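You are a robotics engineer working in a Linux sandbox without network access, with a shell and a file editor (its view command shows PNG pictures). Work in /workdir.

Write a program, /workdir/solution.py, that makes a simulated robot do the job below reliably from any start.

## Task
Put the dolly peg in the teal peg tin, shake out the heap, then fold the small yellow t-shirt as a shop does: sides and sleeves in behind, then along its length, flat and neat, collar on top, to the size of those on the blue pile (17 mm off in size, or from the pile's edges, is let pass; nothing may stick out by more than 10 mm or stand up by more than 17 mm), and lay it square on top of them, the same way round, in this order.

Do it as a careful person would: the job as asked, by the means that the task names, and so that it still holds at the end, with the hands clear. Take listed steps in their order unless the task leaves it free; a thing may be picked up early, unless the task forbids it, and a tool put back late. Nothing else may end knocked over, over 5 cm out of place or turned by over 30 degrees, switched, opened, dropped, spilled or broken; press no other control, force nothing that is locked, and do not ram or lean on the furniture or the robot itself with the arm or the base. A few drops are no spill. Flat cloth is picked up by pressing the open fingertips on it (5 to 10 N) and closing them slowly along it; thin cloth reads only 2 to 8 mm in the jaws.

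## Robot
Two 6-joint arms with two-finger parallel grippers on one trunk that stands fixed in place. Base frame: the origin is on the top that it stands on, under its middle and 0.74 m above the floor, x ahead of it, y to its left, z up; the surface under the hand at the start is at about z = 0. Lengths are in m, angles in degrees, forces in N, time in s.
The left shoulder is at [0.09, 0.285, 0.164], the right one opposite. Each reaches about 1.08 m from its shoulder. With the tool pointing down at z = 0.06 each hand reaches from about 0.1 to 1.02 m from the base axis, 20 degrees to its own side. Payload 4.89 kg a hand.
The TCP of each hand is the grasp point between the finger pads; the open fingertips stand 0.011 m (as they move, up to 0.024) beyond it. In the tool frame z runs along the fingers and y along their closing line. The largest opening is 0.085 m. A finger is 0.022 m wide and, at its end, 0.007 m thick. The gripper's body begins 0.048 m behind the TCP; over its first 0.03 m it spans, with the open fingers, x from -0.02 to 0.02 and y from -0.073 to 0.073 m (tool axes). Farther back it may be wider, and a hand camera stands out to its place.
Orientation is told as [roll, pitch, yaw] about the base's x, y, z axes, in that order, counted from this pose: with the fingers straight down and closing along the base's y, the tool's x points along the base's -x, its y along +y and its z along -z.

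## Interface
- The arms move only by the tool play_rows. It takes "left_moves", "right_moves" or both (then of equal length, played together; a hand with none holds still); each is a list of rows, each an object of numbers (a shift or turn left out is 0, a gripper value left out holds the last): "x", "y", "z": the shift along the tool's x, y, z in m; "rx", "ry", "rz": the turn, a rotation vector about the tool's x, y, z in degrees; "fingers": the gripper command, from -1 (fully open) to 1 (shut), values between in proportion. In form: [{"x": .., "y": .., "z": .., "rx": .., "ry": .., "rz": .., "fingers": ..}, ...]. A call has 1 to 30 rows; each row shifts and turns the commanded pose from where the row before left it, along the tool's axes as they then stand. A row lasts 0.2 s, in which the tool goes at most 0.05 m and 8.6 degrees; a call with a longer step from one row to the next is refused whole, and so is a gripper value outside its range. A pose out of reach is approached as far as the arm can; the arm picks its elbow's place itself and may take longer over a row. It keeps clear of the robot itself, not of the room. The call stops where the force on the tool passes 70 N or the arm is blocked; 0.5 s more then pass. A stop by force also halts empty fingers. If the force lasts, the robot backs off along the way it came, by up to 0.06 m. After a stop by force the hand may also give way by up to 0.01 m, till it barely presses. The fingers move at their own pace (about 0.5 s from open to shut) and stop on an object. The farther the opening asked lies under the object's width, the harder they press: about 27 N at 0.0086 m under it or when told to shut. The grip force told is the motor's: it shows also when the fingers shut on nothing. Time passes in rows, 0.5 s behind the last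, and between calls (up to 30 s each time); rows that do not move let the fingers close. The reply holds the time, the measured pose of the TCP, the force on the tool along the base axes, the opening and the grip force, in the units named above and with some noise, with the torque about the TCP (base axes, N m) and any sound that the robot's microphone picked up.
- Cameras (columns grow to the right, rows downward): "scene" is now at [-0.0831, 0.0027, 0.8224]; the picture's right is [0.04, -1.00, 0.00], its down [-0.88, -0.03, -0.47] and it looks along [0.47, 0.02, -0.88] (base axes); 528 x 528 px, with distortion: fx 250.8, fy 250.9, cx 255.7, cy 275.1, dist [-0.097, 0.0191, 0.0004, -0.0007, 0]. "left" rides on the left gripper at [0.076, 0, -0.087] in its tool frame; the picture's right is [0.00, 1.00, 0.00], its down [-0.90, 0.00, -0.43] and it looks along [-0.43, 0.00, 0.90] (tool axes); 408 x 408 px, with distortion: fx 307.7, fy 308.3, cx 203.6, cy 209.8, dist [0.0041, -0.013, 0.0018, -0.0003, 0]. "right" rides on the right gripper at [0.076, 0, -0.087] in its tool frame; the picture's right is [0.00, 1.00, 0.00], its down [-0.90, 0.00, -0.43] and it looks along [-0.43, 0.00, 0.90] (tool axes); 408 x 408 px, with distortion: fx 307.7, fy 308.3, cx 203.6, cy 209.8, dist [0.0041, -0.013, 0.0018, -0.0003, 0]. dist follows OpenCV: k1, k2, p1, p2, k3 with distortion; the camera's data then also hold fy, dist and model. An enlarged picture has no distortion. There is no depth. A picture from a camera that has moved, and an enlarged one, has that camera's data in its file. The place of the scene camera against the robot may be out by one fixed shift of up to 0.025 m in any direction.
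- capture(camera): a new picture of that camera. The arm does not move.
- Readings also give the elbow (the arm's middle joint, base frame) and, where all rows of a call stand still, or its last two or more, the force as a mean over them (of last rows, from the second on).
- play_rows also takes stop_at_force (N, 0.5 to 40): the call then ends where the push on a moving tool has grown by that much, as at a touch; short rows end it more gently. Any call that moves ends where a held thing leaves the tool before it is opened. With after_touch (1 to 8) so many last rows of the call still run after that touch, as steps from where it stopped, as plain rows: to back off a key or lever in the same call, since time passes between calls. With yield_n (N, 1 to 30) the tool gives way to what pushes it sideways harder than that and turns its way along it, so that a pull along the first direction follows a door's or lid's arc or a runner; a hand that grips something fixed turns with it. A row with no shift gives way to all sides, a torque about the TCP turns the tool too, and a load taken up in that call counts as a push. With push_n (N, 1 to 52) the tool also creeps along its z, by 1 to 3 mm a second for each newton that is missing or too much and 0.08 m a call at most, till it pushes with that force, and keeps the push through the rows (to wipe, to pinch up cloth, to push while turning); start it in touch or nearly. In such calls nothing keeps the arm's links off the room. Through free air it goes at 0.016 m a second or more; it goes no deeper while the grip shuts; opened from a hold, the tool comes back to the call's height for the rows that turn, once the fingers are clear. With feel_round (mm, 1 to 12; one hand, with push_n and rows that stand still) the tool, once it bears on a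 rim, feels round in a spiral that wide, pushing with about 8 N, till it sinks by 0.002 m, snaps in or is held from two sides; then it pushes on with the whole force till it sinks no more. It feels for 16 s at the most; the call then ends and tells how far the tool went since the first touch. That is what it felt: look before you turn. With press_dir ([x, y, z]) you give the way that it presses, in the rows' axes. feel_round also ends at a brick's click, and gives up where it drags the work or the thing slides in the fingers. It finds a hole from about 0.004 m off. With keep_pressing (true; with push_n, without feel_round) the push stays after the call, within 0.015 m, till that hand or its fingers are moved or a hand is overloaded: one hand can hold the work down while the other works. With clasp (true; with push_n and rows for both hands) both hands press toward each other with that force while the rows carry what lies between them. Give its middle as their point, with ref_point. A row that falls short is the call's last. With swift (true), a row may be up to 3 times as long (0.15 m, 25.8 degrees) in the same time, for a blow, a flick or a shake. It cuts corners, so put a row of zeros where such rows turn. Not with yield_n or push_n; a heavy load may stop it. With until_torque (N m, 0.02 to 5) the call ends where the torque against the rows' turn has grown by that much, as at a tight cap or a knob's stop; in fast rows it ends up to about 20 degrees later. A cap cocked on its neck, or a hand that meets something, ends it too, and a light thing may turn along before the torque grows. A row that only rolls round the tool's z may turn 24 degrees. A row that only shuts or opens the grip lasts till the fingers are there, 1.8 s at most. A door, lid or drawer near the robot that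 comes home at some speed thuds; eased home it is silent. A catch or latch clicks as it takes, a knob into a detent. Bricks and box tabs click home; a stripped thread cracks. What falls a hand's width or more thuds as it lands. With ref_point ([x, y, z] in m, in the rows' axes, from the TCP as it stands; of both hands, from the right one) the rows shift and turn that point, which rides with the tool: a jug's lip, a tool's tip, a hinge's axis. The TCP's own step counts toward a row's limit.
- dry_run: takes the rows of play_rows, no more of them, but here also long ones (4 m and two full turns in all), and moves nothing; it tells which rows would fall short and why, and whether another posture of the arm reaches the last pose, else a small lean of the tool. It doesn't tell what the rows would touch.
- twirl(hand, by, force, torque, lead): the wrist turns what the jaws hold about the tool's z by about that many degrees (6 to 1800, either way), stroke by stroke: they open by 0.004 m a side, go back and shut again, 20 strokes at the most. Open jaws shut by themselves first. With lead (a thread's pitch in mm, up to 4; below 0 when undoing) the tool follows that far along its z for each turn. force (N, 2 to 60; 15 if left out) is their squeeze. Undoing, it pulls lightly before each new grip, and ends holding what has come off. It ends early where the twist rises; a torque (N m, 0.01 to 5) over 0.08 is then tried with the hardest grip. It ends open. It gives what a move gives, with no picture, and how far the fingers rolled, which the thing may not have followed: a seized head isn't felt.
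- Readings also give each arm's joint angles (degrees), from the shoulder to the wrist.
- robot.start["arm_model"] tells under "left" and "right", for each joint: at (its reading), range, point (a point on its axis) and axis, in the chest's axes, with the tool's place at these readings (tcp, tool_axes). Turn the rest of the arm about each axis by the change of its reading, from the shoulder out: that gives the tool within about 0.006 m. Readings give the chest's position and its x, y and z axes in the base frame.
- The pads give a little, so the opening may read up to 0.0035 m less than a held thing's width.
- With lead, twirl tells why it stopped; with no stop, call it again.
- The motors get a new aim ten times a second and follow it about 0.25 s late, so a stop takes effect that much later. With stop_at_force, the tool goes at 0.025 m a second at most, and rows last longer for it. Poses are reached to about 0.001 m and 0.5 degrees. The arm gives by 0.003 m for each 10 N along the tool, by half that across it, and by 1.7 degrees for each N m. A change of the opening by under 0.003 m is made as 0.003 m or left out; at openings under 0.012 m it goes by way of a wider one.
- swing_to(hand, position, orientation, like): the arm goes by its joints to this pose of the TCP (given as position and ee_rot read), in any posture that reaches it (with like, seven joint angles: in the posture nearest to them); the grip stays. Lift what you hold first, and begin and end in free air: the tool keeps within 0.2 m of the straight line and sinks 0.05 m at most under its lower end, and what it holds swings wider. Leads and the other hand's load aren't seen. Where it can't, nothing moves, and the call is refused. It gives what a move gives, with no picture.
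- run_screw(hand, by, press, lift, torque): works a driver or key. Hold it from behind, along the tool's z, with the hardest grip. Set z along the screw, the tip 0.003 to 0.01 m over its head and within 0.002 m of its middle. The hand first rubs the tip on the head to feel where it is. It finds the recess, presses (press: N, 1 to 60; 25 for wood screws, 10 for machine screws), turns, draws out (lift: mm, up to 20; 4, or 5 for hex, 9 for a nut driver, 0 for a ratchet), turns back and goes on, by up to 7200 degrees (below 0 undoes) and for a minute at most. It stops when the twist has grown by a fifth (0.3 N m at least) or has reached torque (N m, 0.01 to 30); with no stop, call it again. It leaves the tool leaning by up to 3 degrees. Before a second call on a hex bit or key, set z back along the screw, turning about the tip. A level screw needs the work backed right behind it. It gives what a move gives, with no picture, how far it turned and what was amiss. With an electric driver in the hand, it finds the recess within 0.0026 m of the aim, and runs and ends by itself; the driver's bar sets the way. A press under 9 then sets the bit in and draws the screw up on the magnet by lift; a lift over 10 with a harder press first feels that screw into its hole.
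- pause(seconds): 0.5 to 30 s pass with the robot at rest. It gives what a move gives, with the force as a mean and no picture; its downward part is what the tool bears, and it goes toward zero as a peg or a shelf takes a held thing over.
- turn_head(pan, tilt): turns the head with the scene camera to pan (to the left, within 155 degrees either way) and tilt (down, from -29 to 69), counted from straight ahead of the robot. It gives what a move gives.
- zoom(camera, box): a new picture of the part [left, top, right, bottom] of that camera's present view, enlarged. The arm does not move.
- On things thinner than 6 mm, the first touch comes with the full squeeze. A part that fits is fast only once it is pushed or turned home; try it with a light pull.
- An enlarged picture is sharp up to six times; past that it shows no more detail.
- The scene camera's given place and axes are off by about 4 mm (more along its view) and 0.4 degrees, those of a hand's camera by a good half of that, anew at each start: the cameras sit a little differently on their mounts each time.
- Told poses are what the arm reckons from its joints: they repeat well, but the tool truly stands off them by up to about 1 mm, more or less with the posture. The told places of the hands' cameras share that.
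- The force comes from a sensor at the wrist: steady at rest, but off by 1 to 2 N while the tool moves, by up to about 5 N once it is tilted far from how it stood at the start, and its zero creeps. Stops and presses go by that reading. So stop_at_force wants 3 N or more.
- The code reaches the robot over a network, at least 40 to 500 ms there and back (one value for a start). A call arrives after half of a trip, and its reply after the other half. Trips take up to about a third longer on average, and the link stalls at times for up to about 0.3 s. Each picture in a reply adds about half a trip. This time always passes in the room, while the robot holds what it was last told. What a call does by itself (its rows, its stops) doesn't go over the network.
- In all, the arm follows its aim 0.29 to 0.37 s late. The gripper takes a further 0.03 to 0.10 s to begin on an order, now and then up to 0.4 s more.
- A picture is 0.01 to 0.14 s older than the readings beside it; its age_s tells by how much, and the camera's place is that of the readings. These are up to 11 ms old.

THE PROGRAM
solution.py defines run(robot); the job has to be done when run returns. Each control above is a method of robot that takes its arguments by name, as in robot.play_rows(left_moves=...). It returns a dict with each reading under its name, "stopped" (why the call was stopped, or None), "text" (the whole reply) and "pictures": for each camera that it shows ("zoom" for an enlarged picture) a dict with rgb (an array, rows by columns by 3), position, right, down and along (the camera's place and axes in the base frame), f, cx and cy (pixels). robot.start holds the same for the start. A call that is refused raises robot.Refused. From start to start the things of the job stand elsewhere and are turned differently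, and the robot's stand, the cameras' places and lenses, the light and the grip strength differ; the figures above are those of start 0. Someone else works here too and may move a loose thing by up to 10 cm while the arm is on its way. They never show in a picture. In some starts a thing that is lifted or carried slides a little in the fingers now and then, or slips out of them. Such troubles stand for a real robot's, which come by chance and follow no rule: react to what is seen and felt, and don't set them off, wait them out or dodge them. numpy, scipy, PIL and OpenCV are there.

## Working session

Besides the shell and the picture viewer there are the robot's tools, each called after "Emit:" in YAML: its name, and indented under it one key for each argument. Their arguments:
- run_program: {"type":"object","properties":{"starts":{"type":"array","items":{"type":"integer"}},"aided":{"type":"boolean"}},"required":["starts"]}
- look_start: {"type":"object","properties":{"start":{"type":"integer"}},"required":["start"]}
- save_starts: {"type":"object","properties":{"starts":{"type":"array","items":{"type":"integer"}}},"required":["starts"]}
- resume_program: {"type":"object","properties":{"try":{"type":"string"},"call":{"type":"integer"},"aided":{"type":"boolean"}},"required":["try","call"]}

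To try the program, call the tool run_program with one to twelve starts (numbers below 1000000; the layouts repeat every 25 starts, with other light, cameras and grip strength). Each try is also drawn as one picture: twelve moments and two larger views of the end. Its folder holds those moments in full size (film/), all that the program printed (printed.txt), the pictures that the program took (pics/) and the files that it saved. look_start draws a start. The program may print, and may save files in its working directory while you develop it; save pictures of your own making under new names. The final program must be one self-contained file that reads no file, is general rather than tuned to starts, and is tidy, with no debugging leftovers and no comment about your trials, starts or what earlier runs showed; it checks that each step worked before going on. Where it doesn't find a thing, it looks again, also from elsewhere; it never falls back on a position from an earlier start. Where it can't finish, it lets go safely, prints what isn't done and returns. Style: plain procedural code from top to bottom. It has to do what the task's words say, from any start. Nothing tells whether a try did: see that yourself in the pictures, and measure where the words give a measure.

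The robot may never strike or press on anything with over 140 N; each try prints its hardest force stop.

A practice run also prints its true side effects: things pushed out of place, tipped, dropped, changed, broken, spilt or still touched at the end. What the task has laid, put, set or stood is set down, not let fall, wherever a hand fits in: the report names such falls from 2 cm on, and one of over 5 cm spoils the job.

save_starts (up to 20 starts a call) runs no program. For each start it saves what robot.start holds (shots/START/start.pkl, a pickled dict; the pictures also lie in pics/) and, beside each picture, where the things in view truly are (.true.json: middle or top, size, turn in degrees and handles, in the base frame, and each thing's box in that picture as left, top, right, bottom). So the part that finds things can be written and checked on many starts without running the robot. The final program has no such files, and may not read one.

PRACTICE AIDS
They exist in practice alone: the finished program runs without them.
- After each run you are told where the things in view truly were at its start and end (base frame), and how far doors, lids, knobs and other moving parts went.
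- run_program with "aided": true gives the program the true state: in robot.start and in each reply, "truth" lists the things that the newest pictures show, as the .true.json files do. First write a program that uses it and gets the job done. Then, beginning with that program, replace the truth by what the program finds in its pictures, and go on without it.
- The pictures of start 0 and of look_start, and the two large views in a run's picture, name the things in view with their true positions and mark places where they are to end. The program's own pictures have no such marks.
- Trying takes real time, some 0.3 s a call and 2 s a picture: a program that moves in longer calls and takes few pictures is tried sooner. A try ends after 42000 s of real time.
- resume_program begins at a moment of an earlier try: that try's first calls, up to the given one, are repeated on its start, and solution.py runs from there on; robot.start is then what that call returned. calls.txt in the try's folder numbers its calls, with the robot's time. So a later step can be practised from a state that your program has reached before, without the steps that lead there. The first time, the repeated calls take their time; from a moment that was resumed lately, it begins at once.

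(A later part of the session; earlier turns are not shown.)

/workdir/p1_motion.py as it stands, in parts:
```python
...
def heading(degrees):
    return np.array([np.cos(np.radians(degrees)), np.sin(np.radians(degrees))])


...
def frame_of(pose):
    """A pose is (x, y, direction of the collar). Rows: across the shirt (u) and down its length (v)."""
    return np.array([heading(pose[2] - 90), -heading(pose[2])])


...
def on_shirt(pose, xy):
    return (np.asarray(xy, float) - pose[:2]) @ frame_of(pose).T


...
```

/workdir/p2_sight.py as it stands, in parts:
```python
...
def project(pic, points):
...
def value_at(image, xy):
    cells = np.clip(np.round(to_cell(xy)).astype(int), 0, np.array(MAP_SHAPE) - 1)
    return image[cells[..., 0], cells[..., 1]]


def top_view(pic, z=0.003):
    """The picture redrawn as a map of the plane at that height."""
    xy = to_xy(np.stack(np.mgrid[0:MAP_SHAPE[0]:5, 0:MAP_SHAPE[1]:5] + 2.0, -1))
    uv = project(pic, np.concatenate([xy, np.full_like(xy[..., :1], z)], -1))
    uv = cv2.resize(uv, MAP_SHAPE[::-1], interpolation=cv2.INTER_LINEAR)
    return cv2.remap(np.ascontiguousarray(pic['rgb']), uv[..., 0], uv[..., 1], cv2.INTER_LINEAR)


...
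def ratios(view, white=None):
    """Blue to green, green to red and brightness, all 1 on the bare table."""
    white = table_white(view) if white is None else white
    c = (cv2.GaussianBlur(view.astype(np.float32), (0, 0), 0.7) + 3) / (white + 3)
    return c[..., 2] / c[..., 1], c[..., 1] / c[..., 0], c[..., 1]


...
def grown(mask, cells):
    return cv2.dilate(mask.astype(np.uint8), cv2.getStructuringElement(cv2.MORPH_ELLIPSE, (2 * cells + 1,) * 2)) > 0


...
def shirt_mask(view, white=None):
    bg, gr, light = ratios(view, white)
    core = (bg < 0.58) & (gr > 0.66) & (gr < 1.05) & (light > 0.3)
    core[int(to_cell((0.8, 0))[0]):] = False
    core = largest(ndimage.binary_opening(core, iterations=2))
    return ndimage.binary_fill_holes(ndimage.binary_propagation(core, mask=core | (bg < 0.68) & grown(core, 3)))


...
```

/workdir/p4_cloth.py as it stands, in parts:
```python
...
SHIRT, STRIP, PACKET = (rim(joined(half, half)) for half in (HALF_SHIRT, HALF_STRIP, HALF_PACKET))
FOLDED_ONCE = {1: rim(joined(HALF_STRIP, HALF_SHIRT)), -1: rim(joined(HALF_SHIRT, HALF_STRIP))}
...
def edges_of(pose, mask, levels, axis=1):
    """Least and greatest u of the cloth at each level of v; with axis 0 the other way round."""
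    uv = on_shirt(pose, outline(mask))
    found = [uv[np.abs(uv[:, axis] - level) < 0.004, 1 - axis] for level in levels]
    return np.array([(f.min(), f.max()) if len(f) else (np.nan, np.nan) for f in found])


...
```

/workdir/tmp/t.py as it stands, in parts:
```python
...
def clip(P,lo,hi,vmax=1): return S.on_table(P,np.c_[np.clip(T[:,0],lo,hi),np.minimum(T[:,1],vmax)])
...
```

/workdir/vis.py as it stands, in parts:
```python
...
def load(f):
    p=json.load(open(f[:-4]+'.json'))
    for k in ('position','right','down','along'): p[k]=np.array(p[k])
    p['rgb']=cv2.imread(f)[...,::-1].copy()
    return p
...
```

View /workdir/tmp/a.png

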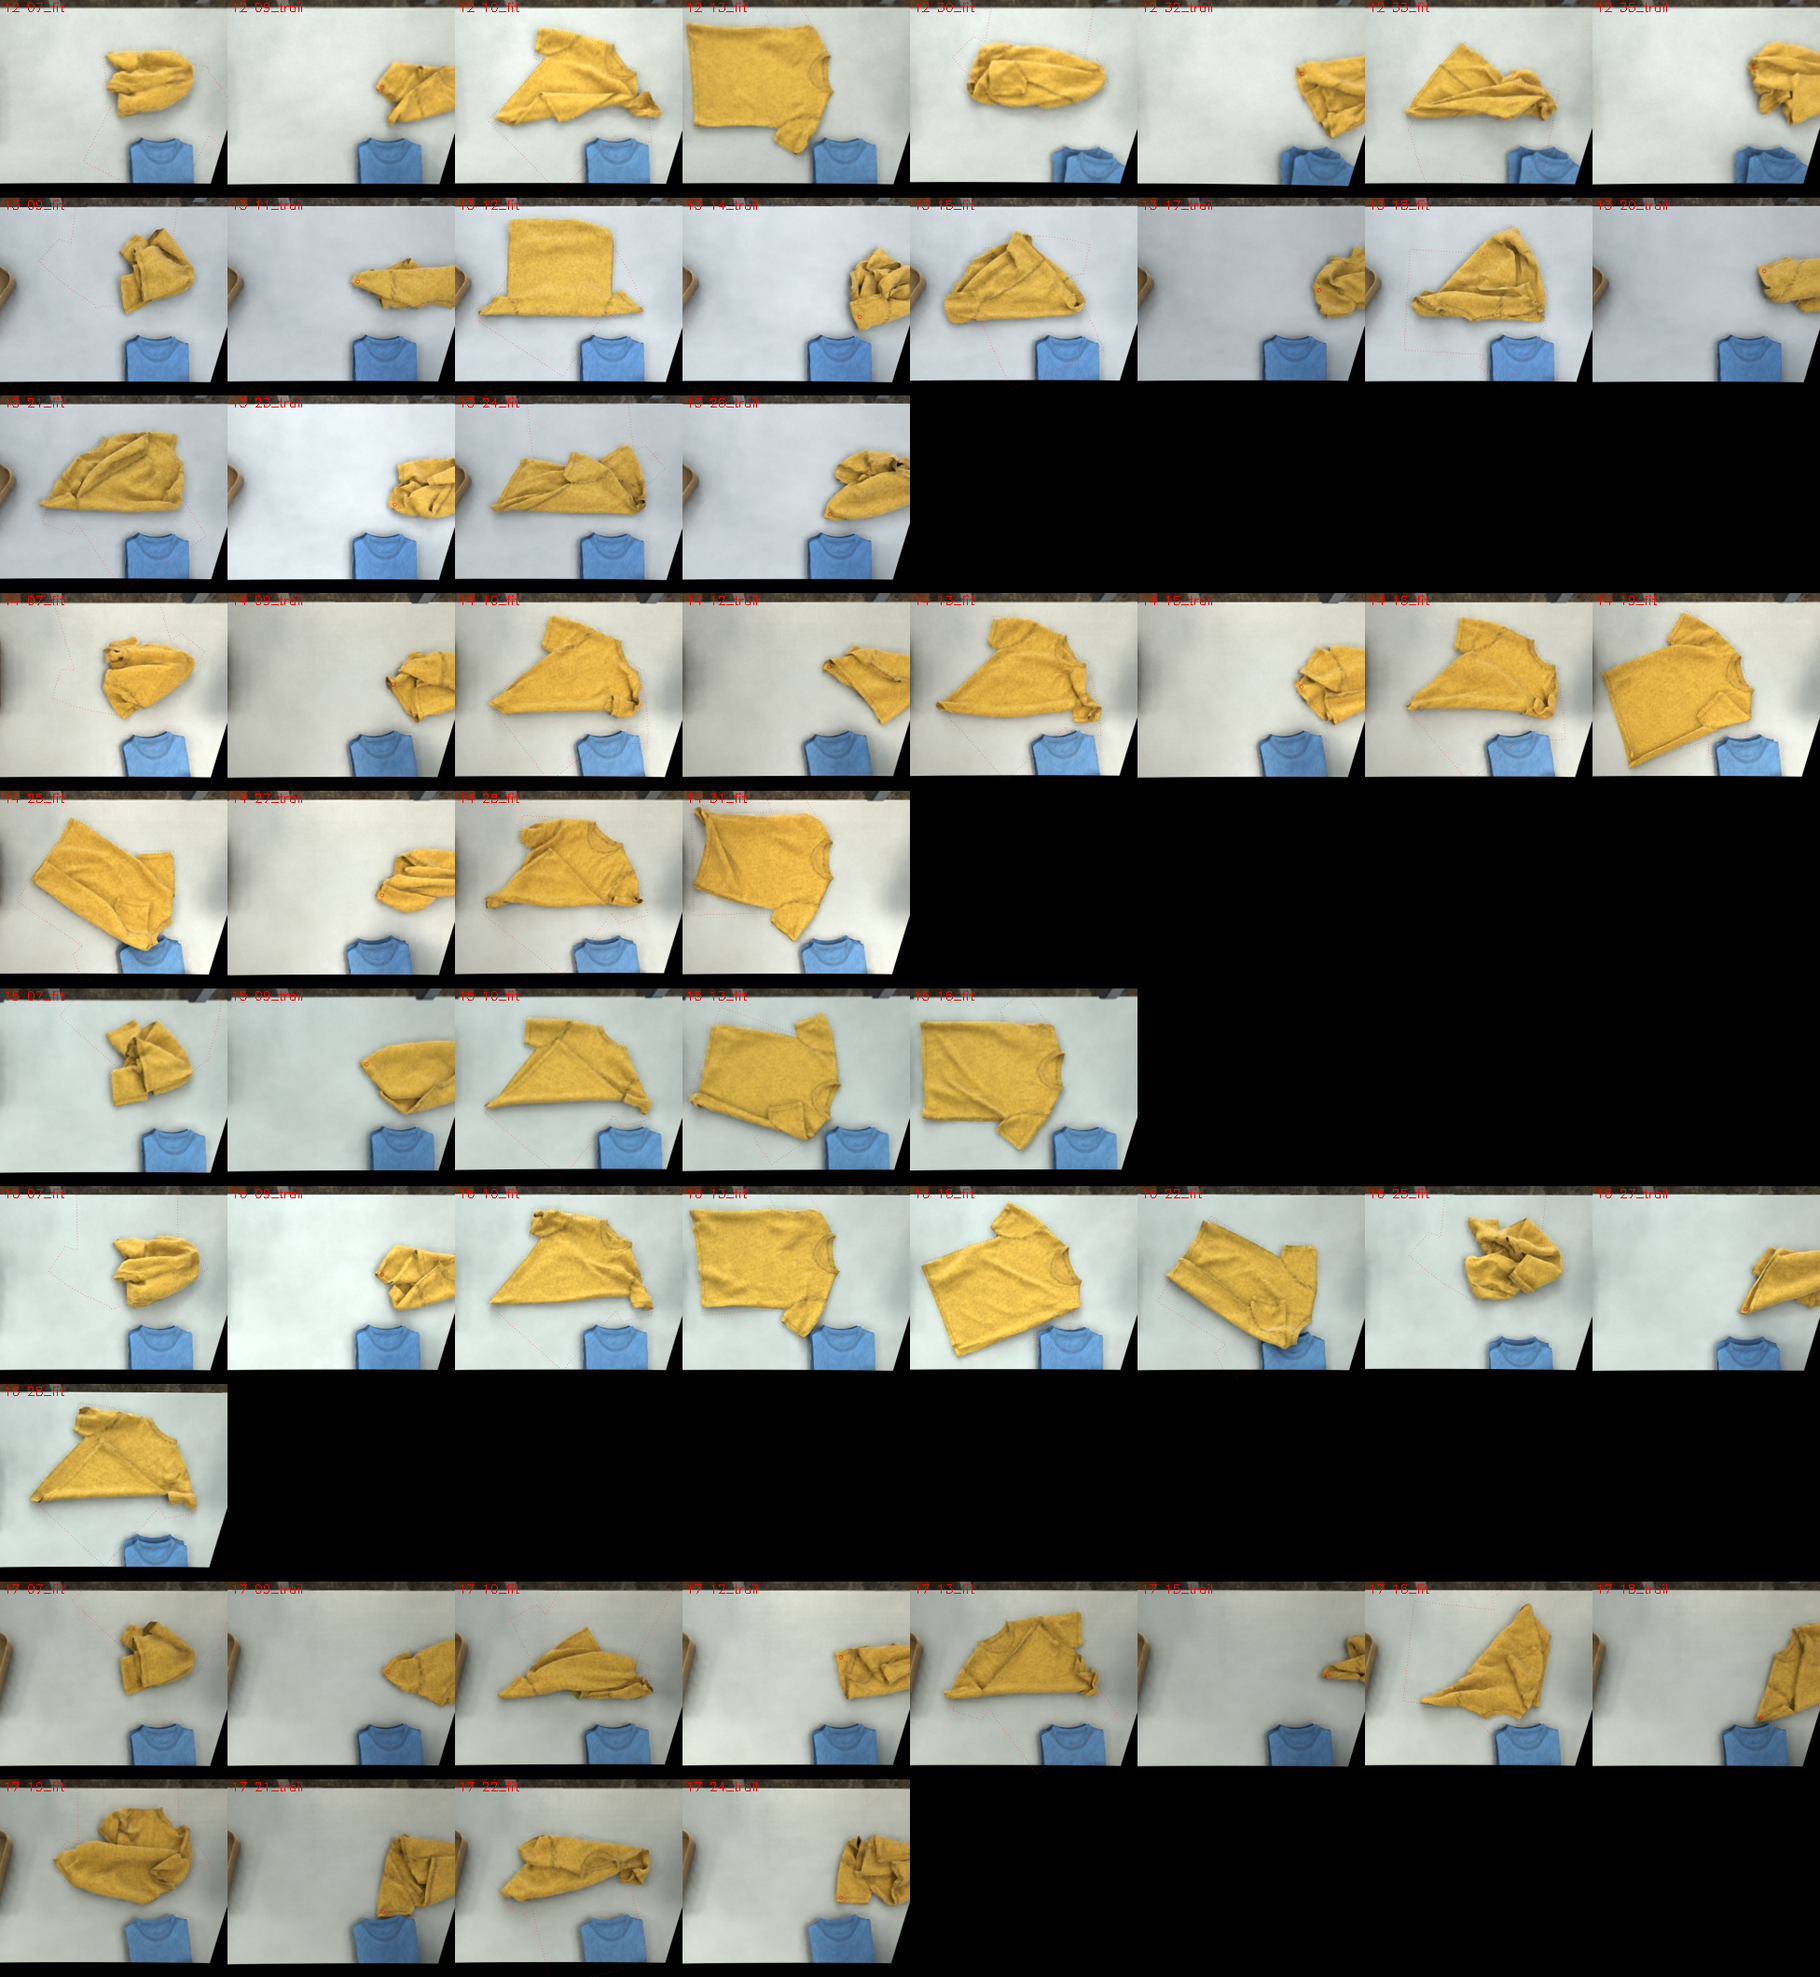

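```bash
cd /workdir && python3 vm.py 025 '^v.*(fit)' 0.53 18 19 20 21 22 23; for s in 12 13 14 17 19 23; do echo "--$s"; grep -A1 '^FIT' runs/025_start$s/log.txt | grep -v '^--' | paste - - | sed "s/'//g; s/score//; s/KEEP//" | cut -c1-170; done; cat tmp/acc.py
```

```text
(1272, 1952, 3)
--12
FIT [0.579, -0.291, 333.025]  0.26 area 0.0395 0 {neck: 0.45, hem: 0.0, shoulder: 0.0, sleeve: 0.0, flank: 0.0}	 7 fit
FIT [0.584, -0.219, 314.701]  0.47 area 0.0806 -1 {neck: 0.8, hem: 0.01, shoulder: 0.86, sleeve: 0.76, flank: 0.8}	 10 fit
FIT [0.534, -0.164, 272.358]  0.68 area 0.1302 1 {neck: 0.83, hem: 0.88, shoulder: 0.95, sleeve: 0.77, flank: 0.77}	 13 fit
FIT [0.421, -0.055, 169.965]  0.32 area 0.0632 0 {neck: 0.56, hem: 0.0, shoulder: 0.07, sleeve: 0.02, flank: 0.0}	 30 fit
FIT [0.413, 0.152, 79.111]  0.26 area 0.0614 0 {neck: 0.22, hem: 0.2, shoulder: 0.99, sleeve: 0.73, flank: 0.16}	 33 fit
--13
FIT [0.415, -0.053, 172.749]  0.23 area 0.0374 0 {neck: 0.24, hem: 0.0, shoulder: 0.0, sleeve: 0.0, flank: 0.0}	 9 fit
FIT [0.656, -0.142, 326.872]  0.35 area 0.0979 0 {neck: 0.31, hem: 0.0, shoulder: 0.08, sleeve: 0.3, flank: 0.02}	 12 fit
FIT [0.627, 0.017, 23.837]  0.36 area 0.0733 0 {neck: 0.71, hem: 0.0, shoulder: 0.25, sleeve: 0.0, flank: 0.3}	 15 fit
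FIT [0.422, -0.263, 266.587]  0.30 area 0.0688 0 {neck: 0.54, hem: 0.03, shoulder: 0.0, sleeve: 0.0, flank: 0.0}	 18 fit
FIT [0.604, 0.026, 33.149]  0.40 area 0.0778 0 {neck: 0.52, hem: 0.0, shoulder: 0.89, sleeve: 0.71, flank: 0.08}	 21 fit
FIT [0.389, -0.12, 186.553]  0.27 area 0.0689 0 {neck: 0.6, hem: 0.0, shoulder: 0.6, sleeve: 0.49, flank: 0.0}	 24 fit
--14
FIT [0.393, -0.133, 196.777]  0.27 area 0.0441 0 {neck: 0.72, hem: 0.0, shoulder: 0.03, sleeve: 0.0, flank: 0.0}	 7 fit
FIT [0.567, -0.241, 307.657]  0.50 area 0.0845 0 {neck: 0.66, hem: 0.0, shoulder: 0.47, sleeve: 0.0, flank: 0.0}	 10 fit
FIT [0.587, -0.215, 311.848]  0.48 area 0.0926 0 {neck: 0.68, hem: 0.0, shoulder: 0.15, sleeve: 0.17, flank: 0.0}	 13 fit
FIT [0.576, -0.25, 310.388]  0.54 area 0.0837 -1 {neck: 0.78, hem: 0.15, shoulder: 0.93, sleeve: 0.92, flank: 0.93}	 16 fit
FIT [0.514, -0.183, 288.91]  0.62 area 0.1254 -1 {neck: 0.71, hem: 0.8, shoulder: 0.96, sleeve: 0.77, flank: 0.86}	 19 fit
FIT [0.307, -0.197, 235.547]  0.49 area 0.1007 0 {neck: 0.68, hem: 0.49, shoulder: 0.01, sleeve: 0.0, flank: 0.0}	 25 fit
FIT [0.624, -0.178, 321.684]  0.48 area 0.0855 -1 {neck: 0.89, hem: 0.0, shoulder: 0.78, sleeve: 0.35, flank: 0.63}	 28 fit
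FIT [0.545, -0.166, 271.624]  0.54 area 0.1126 1 {neck: 0.91, hem: 0.21, shoulder: 0.98, sleeve: 0.89, flank: 0.03}	 31 fit
--17
FIT [0.517, -0.344, 226.906]  0.24 area 0.0345 0 {neck: 0.05, hem: 0.0, shoulder: 0.93, sleeve: 0.87, flank: 0.08}	 7 fit
FIT [0.424, -0.033, 151.836]  0.29 area 0.0538 0 {neck: 0.51, hem: 0.0, shoulder: 0.01, sleeve: 0.0, flank: 0.0}	 10 fit
FIT [0.607, 0.039, 36.708]  0.52 area 0.0799 0 {neck: 0.93, hem: 0.0, shoulder: 0.97, sleeve: 0.91, flank: 0.32}	 13 fit
FIT [0.499, -0.266, 263.743]  0.34 area 0.0648 0 {neck: 0.71, hem: 0.0, shoulder: 0.5, sleeve: 0.08, flank: 0.71}	 16 fit
FIT [0.379, -0.107, 181.928]  0.33 area 0.0812 0 {neck: 0.5, hem: 0.0, shoulder: 0.86, sleeve: 0.42, flank: 0.0}	 19 fit
FIT [0.579, -0.045, 14.367]  0.31 area 0.0574 0 {neck: 0.16, hem: 0.0, shoulder: 0.44, sleeve: 0.79, flank: 0.0}	 22 fit
--19
FIT [0.509, -0.306, 231.585]  0.30 area 0.0438 0 {neck: 0.41, hem: 0.0, shoulder: 0.97, sleeve: 0.79, flank: 0.02}	 7 fit
FIT [0.5, -0.274, 295.798]  0.45 area 0.0740 0 {neck: 0.73, hem: 0.0, shoulder: 0.46, sleeve: 0.0, flank: 0.0}	 10 fit
FIT [0.632, -0.191, 324.371]  0.54 area 0.1045 -1 {neck: 0.82, hem: 0.01, shoulder: 0.88, sleeve: 0.43, flank: 0.01}	 13 fit
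FIT [0.523, -0.202, 270.831]  0.61 area 0.1345 1 {neck: 0.89, hem: 0.98, shoulder: 0.56, sleeve: 0.36, flank: 0.98}	 16 fit
FIT [0.423, -0.151, 185.445]  0.27 area 0.0466 0 {neck: 0.79, hem: 0.0, shoulder: 0.23, sleeve: 0.0, flank: 0.0}	 19 fit
FIT [0.608, -0.205, 317.644]  0.55 area 0.0827 -1 {neck: 0.7, hem: 0.02, shoulder: 0.93, sleeve: 0.76, flank: 0.83}	 22 fit
--23
FIT [0.507, -0.3, 230.471]  0.29 area 0.0419 0 {neck: 0.41, hem: 0.0, shoulder: 0.97, sleeve: 0.76, flank: 0.04}	 7 fit
FIT [0.508, -0.274, 297.717]  0.39 area 0.0734 0 {neck: 0.44, hem: 0.0, shoulder: 0.68, sleeve: 0.0, flank: 0.0}	 10 fit
FIT [0.637, -0.183, 323.814]  0.51 area 0.1032 -1 {neck: 0.77, hem: 0.03, shoulder: 0.95, sleeve: 0.23, flank: 0.15}	 13 fit
FIT [0.523, -0.211, 268.189]  0.55 area 0.1293 1 {neck: 0.43, hem: 0.57, shoulder: 0.97, sleeve: 0.61, flank: 0.87}	 16 fit
FIT [0.518, -0.224, 289.285]  0.68 area 0.1319 -1 {neck: 0.83, hem: 0.66, shoulder: 0.96, sleeve: 0.89, flank: 0.97}	 19 fit
FIT [0.303, -0.213, 235.263]  0.45 area 0.1079 0 {neck: 0.63, hem: 0.16, shoulder: 0.01, sleeve: 0.0, flank: 0.0}	 25 fit
FIT [0.622, -0.213, 323.997]  0.53 area 0.0900 -1 {neck: 0.91, hem: 0.0, shoulder: 0.97, sleeve: 0.64, flank: 0.71}	 28 fit
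FIT [0.53, -0.204, 272.063]  0.62 area 0.1266 1 {neck: 0.61, hem: 0.65, shoulder: 0.96, sleeve: 0.88, flank: 0.36}	 31 fit
import sys,os,glob,pickle; sys.path.insert(0,'/workdir'); os.chdir('/workdir')
import numpy as np, solution as S
for f in sorted(glob.glob('runs/021_*/d*_fit.pkl'),key=lambda f:(int(f.split('start')[1].split('/')[0]),f)):
    d=pickle.load(open(f,'rb')); t=[t for t in d['truth'] if 'yellow' in t['name']]
    if not t: continue
    t=t[0]; view=S.top_view(d['pic']); mask=S.shirt_mask(view)
    if S.area(mask)<0.05: continue
    pose,good,score=S.fitted(S.SHIRT,mask)
    ne=np.linalg.norm(S.on_table(pose,(0,0.012))-t['neck'][:2])
    s='%s sc %.2f A %.3f neck %.2f err %3.0f |'%(f[14:-8].ljust(7),score,S.area(mask),S.parts(good,1)['neck'],ne*1000)
    for side in (1,-1):
        p=S.parts(good,side); c=S.hem_corner(pose,mask,side); uv=S.on_shirt(pose,c)*[side,1]
        e=min(np.linalg.norm(c-np.array(o[:2])) for o in t['own_corners'][:2])
        s+=' sh %.2f sl %.2f fl %.2f hem %.2f uv %4.0f %3.0f e %3.0f |'%(p['shoulder'],p['sleeve'],p['flank'],p['hem'],uv[0]*1000,uv[1]*1000,e*1000)
    print(s,S.side_to_take(pose,good,score,mask))
```

View /workdir/tmp/a.png

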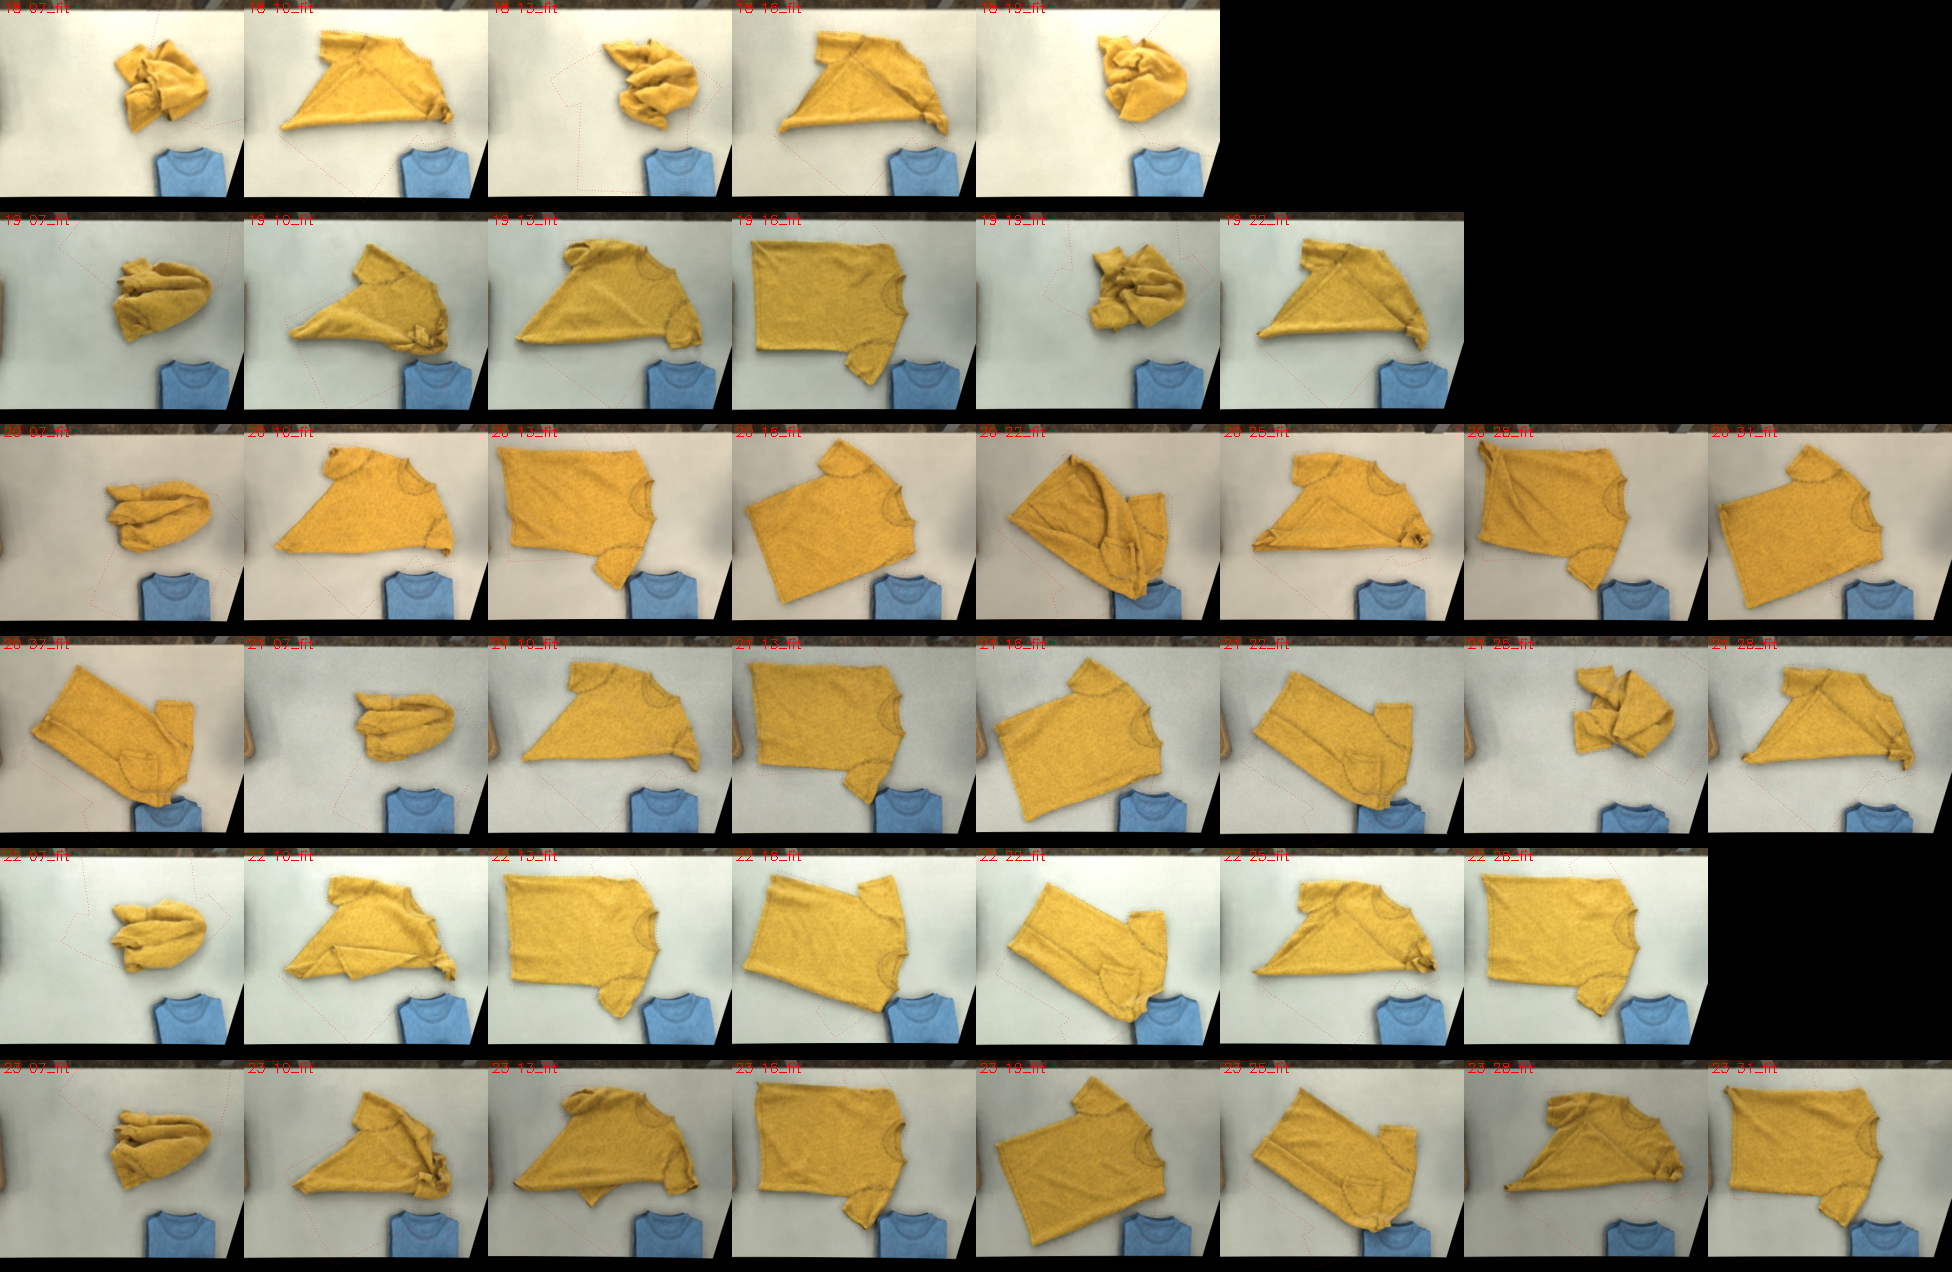

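```bash
cd /workdir && cat > tmp/crease.py <<'E'
import sys,os,glob,pickle,re,ast; sys.path.insert(0,'/workdir'); os.chdir('/workdir')
import numpy as np, cv2, solution as S
from scipy.spatial.transform import Rotation as R
ims=[]
for d in sys.argv[1:]:
    L=open(f'runs/{d}/log.txt').read().split('\n')
    for f in sorted(glob.glob(f'runs/{d}/d*_once.pkl')):
        k=[i for i,l in enumerate(L) if l.startswith('SEEN once')][0]
        T=[l for l in L[:k] if l.startswith('  t=')]
        rel=[l for l in T if re.findall(r'w=([\d.]+)',l) and all(float(w)<0.01 for w in re.findall(r'w=([\d.]+)',l)) and ' r [' in l and ' l [' in l][-1]
        P=[np.array(ast.literal_eval(x)) for x in re.findall(r'[lr] (\[[^\]]+\]) \[',rel)]
        A=[np.array(ast.literal_eval(x)) for x in re.findall(r'\] (\[[^\]]+\]) w=',rel)]
        tips=[p+0.023*(R.from_euler('xyz',a,degrees=True).as_matrix()*[-1,1,-1])[:,2] for p,a in zip(P,A)]
        pic=pickle.load(open(f,'rb'))['pic']; view=S.top_view(pic,0.004); mask=S.shirt_mask(view,pic.get('white',np.array([200,200,200.])) if 'white' in pic else None)
        pose=np.array(ast.literal_eval(re.search(r'PROFILE once (\[[^\]]+\])','\n'.join(L))[1]))
        uv=S.on_shirt(pose,np.array(tips)[:,:2]); e=S.edges_of(pose,mask,uv[:,1])
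        print(d,'tips',uv.round(3).tolist(),[round(t[2],3) for t in tips],'edge beyond',[round(abs(e[i,int(uv[i,0]>0)])-abs(uv[i,0]),3) for i in (0,1)],'width',np.ptp(e,axis=1).round(3))
        im=pic['rgb'][...,::-1].copy()
        for t in tips: cv2.circle(im,tuple(int(v) for v in S.project(pic,np.r_[t[:2],0.004])),3,(0,0,255),1)
        ims.append(cv2.resize(im,(490,490),interpolation=cv2.INTER_CUBIC))
while len(ims)%4: ims.append(ims[0]*0)
cv2.imwrite('tmp/a.png',np.vstack([np.hstack(ims[i:i+4]) for i in range(0,len(ims),4)]))
E
python3 tmp/crease.py 025_start12 025_start15 025_start22 021_start0 021_start1 021_start4 021_start5 021_start9
```

```text
025_start12 tips [[-0.068, 0.403], [-0.068, 0.036]] [np.float64(0.013), np.float64(0.013)] edge beyond [np.float64(0.024), np.float64(0.022)] width [0.24  0.188]
025_start15 tips [[-0.088, 0.392], [-0.058, 0.02]] [np.float64(0.013), np.float64(0.013)] edge beyond [np.float64(0.023), np.float64(0.024)] width [0.221 0.126]
025_start22 tips [[-0.063, 0.409], [-0.075, 0.031]] [np.float64(0.012), np.float64(0.013)] edge beyond [np.float64(0.023), np.float64(0.019)] width [0.222 0.207]
021_start0 tips [[-0.082, 0.404], [-0.084, 0.041]] [np.float64(0.012), np.float64(0.012)] edge beyond [np.float64(0.015), np.float64(0.014)] width [0.249 0.239]
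021_start1 tips [[0.089, 0.428], [0.082, 0.046]] [np.float64(0.013), np.float64(0.012)] edge beyond [np.float64(0.012), np.float64(0.02)] width [0.246 0.257]
021_start4 tips [[-0.088, 0.039], [-0.077, 0.417]] [np.float64(0.013), np.float64(0.013)] edge beyond [np.float64(0.005), np.float64(0.021)] width [0.241 0.228]
021_start5 tips [[0.078, 0.415], [0.08, 0.035]] [np.float64(0.012), np.float64(0.013)] edge beyond [np.float64(0.015), np.float64(0.01)] width [0.204 0.223]
021_start9 tips [[0.083, 0.414], [0.072, 0.04]] [np.float64(0.012), np.float64(0.012)] edge beyond [np.float64(0.012), np.float64(0.025)] width [0.246 0.233]
```

View /workdir/tmp/a.png

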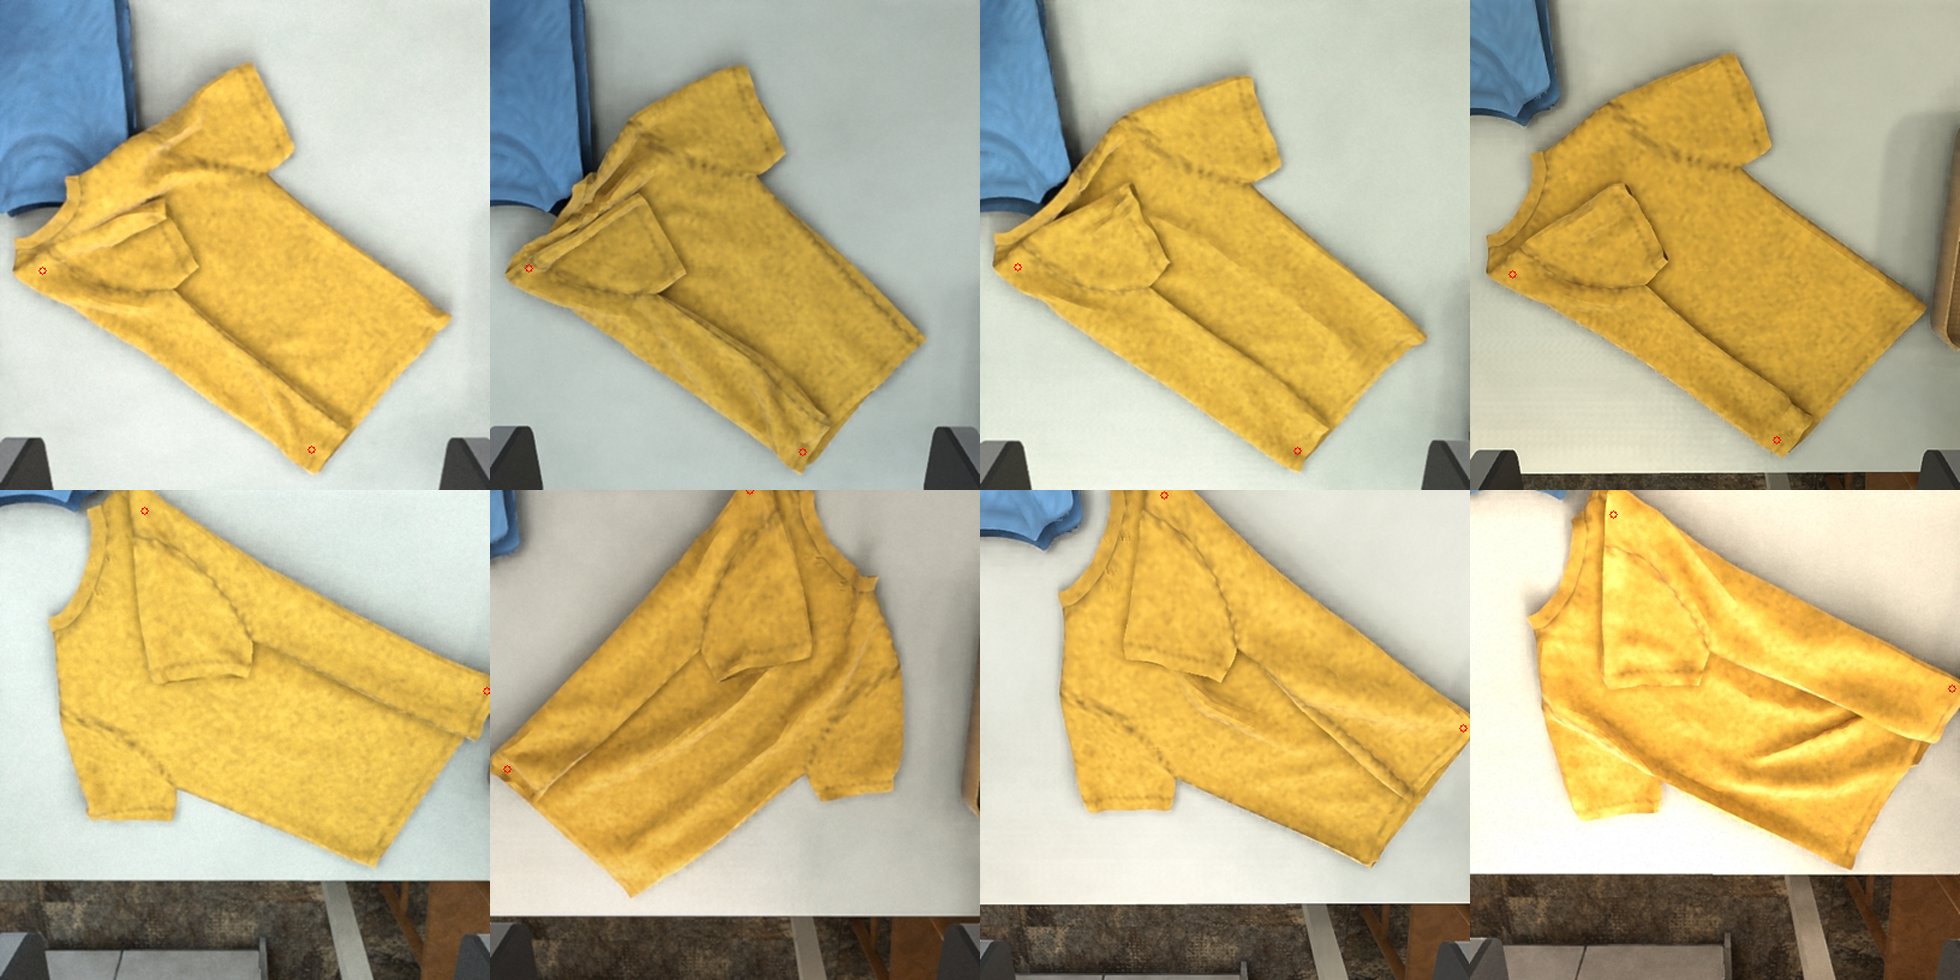

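```bash
cd /workdir && cat > tmp/pl.py <<'E'
import sys,os,glob,pickle; sys.path.insert(0,'/workdir'); os.chdir('/workdir')
import numpy as np, cv2, solution as S
from scipy import ndimage
def room_of(view,mask):
    bg, gr, light = S.ratios(view)
    bare = (np.abs(bg - 1) < 0.15) & (np.abs(gr - 1) < 0.1) & (light > 0.45)
    free = ndimage.binary_closing(bare | S.grown(mask, 6), iterations=2)
    return S.CELL*(ndimage.distance_transform_edt(free)-ndimage.distance_transform_edt(~free))
rooms={}
for d in glob.glob('runs/021_*')+glob.glob('runs/025_*'):
    f=sorted(glob.glob(d+'/d*_fit.pkl'))[0]; p=pickle.load(open(f,'rb'))['pic']; v=S.top_view(p)
    rooms[int(d.split('start')[1])]=room_of(v,S.shirt_mask(v)).astype('f4')
pickle.dump(rooms,open('tmp/rooms.pkl','wb'))
ims=[cv2.resize(np.clip(128+rooms[k]*1500,0,255).astype('u1')*(rooms[k]>0),None,fx=.34,fy=.34)[::-1,::-1] for k in sorted(rooms)]
cv2.imwrite('tmp/a.png',np.vstack([np.hstack(ims[i:i+6]) for i in range(0,24,6)]))
middles = np.stack(np.mgrid[0.36:0.62:0.005, -0.14:0.18:0.005], -1).reshape(-1, 2)
for held in (1,-1):
  pts=np.vstack([S.FOLDED_ONCE[held][0][::6], S.STRIP[0][::6] - [0, 0.03]])
  for a in (105,115,125,135,145,155,165,180,195,205,215,225,235,245,255):
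    out=[]
    for k in sorted(rooms):
        necks, frame = middles + S.LENGTH / 2 * S.heading(a), S.frame_of((0, 0, a))
        clear = S.value_at(rooms[k], necks[:, None] + pts @ frame).min(1)
        reach = np.linalg.norm(np.abs(necks[:, None] + S.STRIP[0][::6] @ frame) - [0.06, -0.42], axis=2).max(1)
        i=np.argmax(np.minimum(clear,0.015)-0.1*np.maximum(reach-0.77,0)); out.append((clear[i],reach[i],*necks[i]))
    o=np.array(out); print(held,a,'clear min %.3f q25 %.3f med %.3f'%(o[:,0].min(),*np.percentile(o[:,0],[25,50])),'reach med %.2f max %.2f'%(np.median(o[:,1]),o[:,1].max()),np.median(o[:,2:],0).round(2))
E
python3 tmp/pl.py
```

```text
1 105 clear min 0.015 q25 0.016 med 0.018 reach med 0.80 max 0.84 [0.42 0.24]
1 115 clear min 0.015 q25 0.016 med 0.016 reach med 0.79 max 0.84 [0.38 0.23]
1 125 clear min 0.013 q25 0.015 med 0.016 reach med 0.78 max 0.80 [0.35 0.23]
1 135 clear min 0.015 q25 0.015 med 0.015 reach med 0.77 max 0.79 [0.3  0.19]
1 145 clear min 0.010 q25 0.015 med 0.016 reach med 0.77 max 0.79 [0.27 0.17]
1 155 clear min 0.009 q25 0.015 med 0.015 reach med 0.80 max 0.82 [0.26 0.17]
1 165 clear min 0.015 q25 0.015 med 0.016 reach med 0.85 max 0.88 [0.26 0.15]
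1 180 clear min 0.015 q25 0.015 med 0.015 reach med 0.83 max 0.88 [0.28 0.01]
1 195 clear min 0.015 q25 0.015 med 0.016 reach med 0.85 max 0.87 [ 0.26 -0.01]
1 205 clear min 0.010 q25 0.015 med 0.015 reach med 0.87 max 0.89 [ 0.26 -0.01]
1 215 clear min -0.004 q25 0.008 med 0.015 reach med 0.87 max 0.90 [ 0.28 -0.04]
1 225 clear min -0.005 q25 0.006 med 0.011 reach med 0.86 max 0.90 [ 0.32 -0.08]
1 235 clear min -0.006 q25 0.002 med 0.005 reach med 0.86 max 0.88 [ 0.35 -0.12]
1 245 clear min 0.003 q25 0.009 med 0.011 reach med 0.86 max 0.89 [ 0.4  -0.16]
1 255 clear min 0.015 q25 0.015 med 0.016 reach med 0.81 max 0.85 [ 0.43 -0.24]
-1 105 clear min 0.015 q25 0.015 med 0.016 reach med 0.76 max 0.77 [0.34 0.24]
-1 115 clear min 0.015 q25 0.015 med 0.016 reach med 0.77 max 0.77 [0.3  0.19]
-1 125 clear min 0.015 q25 0.016 med 0.018 reach med 0.77 max 0.78 [0.29 0.18]
-1 135 clear min 0.015 q25 0.015 med 0.015 reach med 0.77 max 0.79 [0.28 0.17]
-1 145 clear min 0.012 q25 0.015 med 0.016 reach med 0.77 max 0.82 [0.27 0.16]
-1 155 clear min 0.009 q25 0.014 med 0.015 reach med 0.79 max 0.83 [0.26 0.12]
-1 165 clear min 0.008 q25 0.016 med 0.016 reach med 0.80 max 0.83 [0.26 0.08]
-1 180 clear min 0.015 q25 0.016 med 0.017 reach med 0.80 max 0.83 [0.25 0.01]
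-1 195 clear min 0.010 q25 0.015 med 0.015 reach med 0.84 max 0.88 [ 0.25 -0.01]
-1 205 clear min -0.002 q25 0.011 med 0.015 reach med 0.87 max 0.89 [ 0.28 -0.03]
-1 215 clear min 0.002 q25 0.005 med 0.010 reach med 0.87 max 0.90 [ 0.32 -0.07]
-1 225 clear min -0.007 q25 0.003 med 0.010 reach med 0.86 max 0.88 [ 0.36 -0.12]
-1 235 clear min 0.002 q25 0.011 med 0.014 reach med 0.86 max 0.89 [ 0.4  -0.18]
-1 245 clear min 0.014 q25 0.015 med 0.016 reach med 0.84 max 0.86 [ 0.45 -0.24]
-1 255 clear min 0.015 q25 0.015 med 0.015 reach med 0.85 max 0.87 [ 0.48 -0.23]
```

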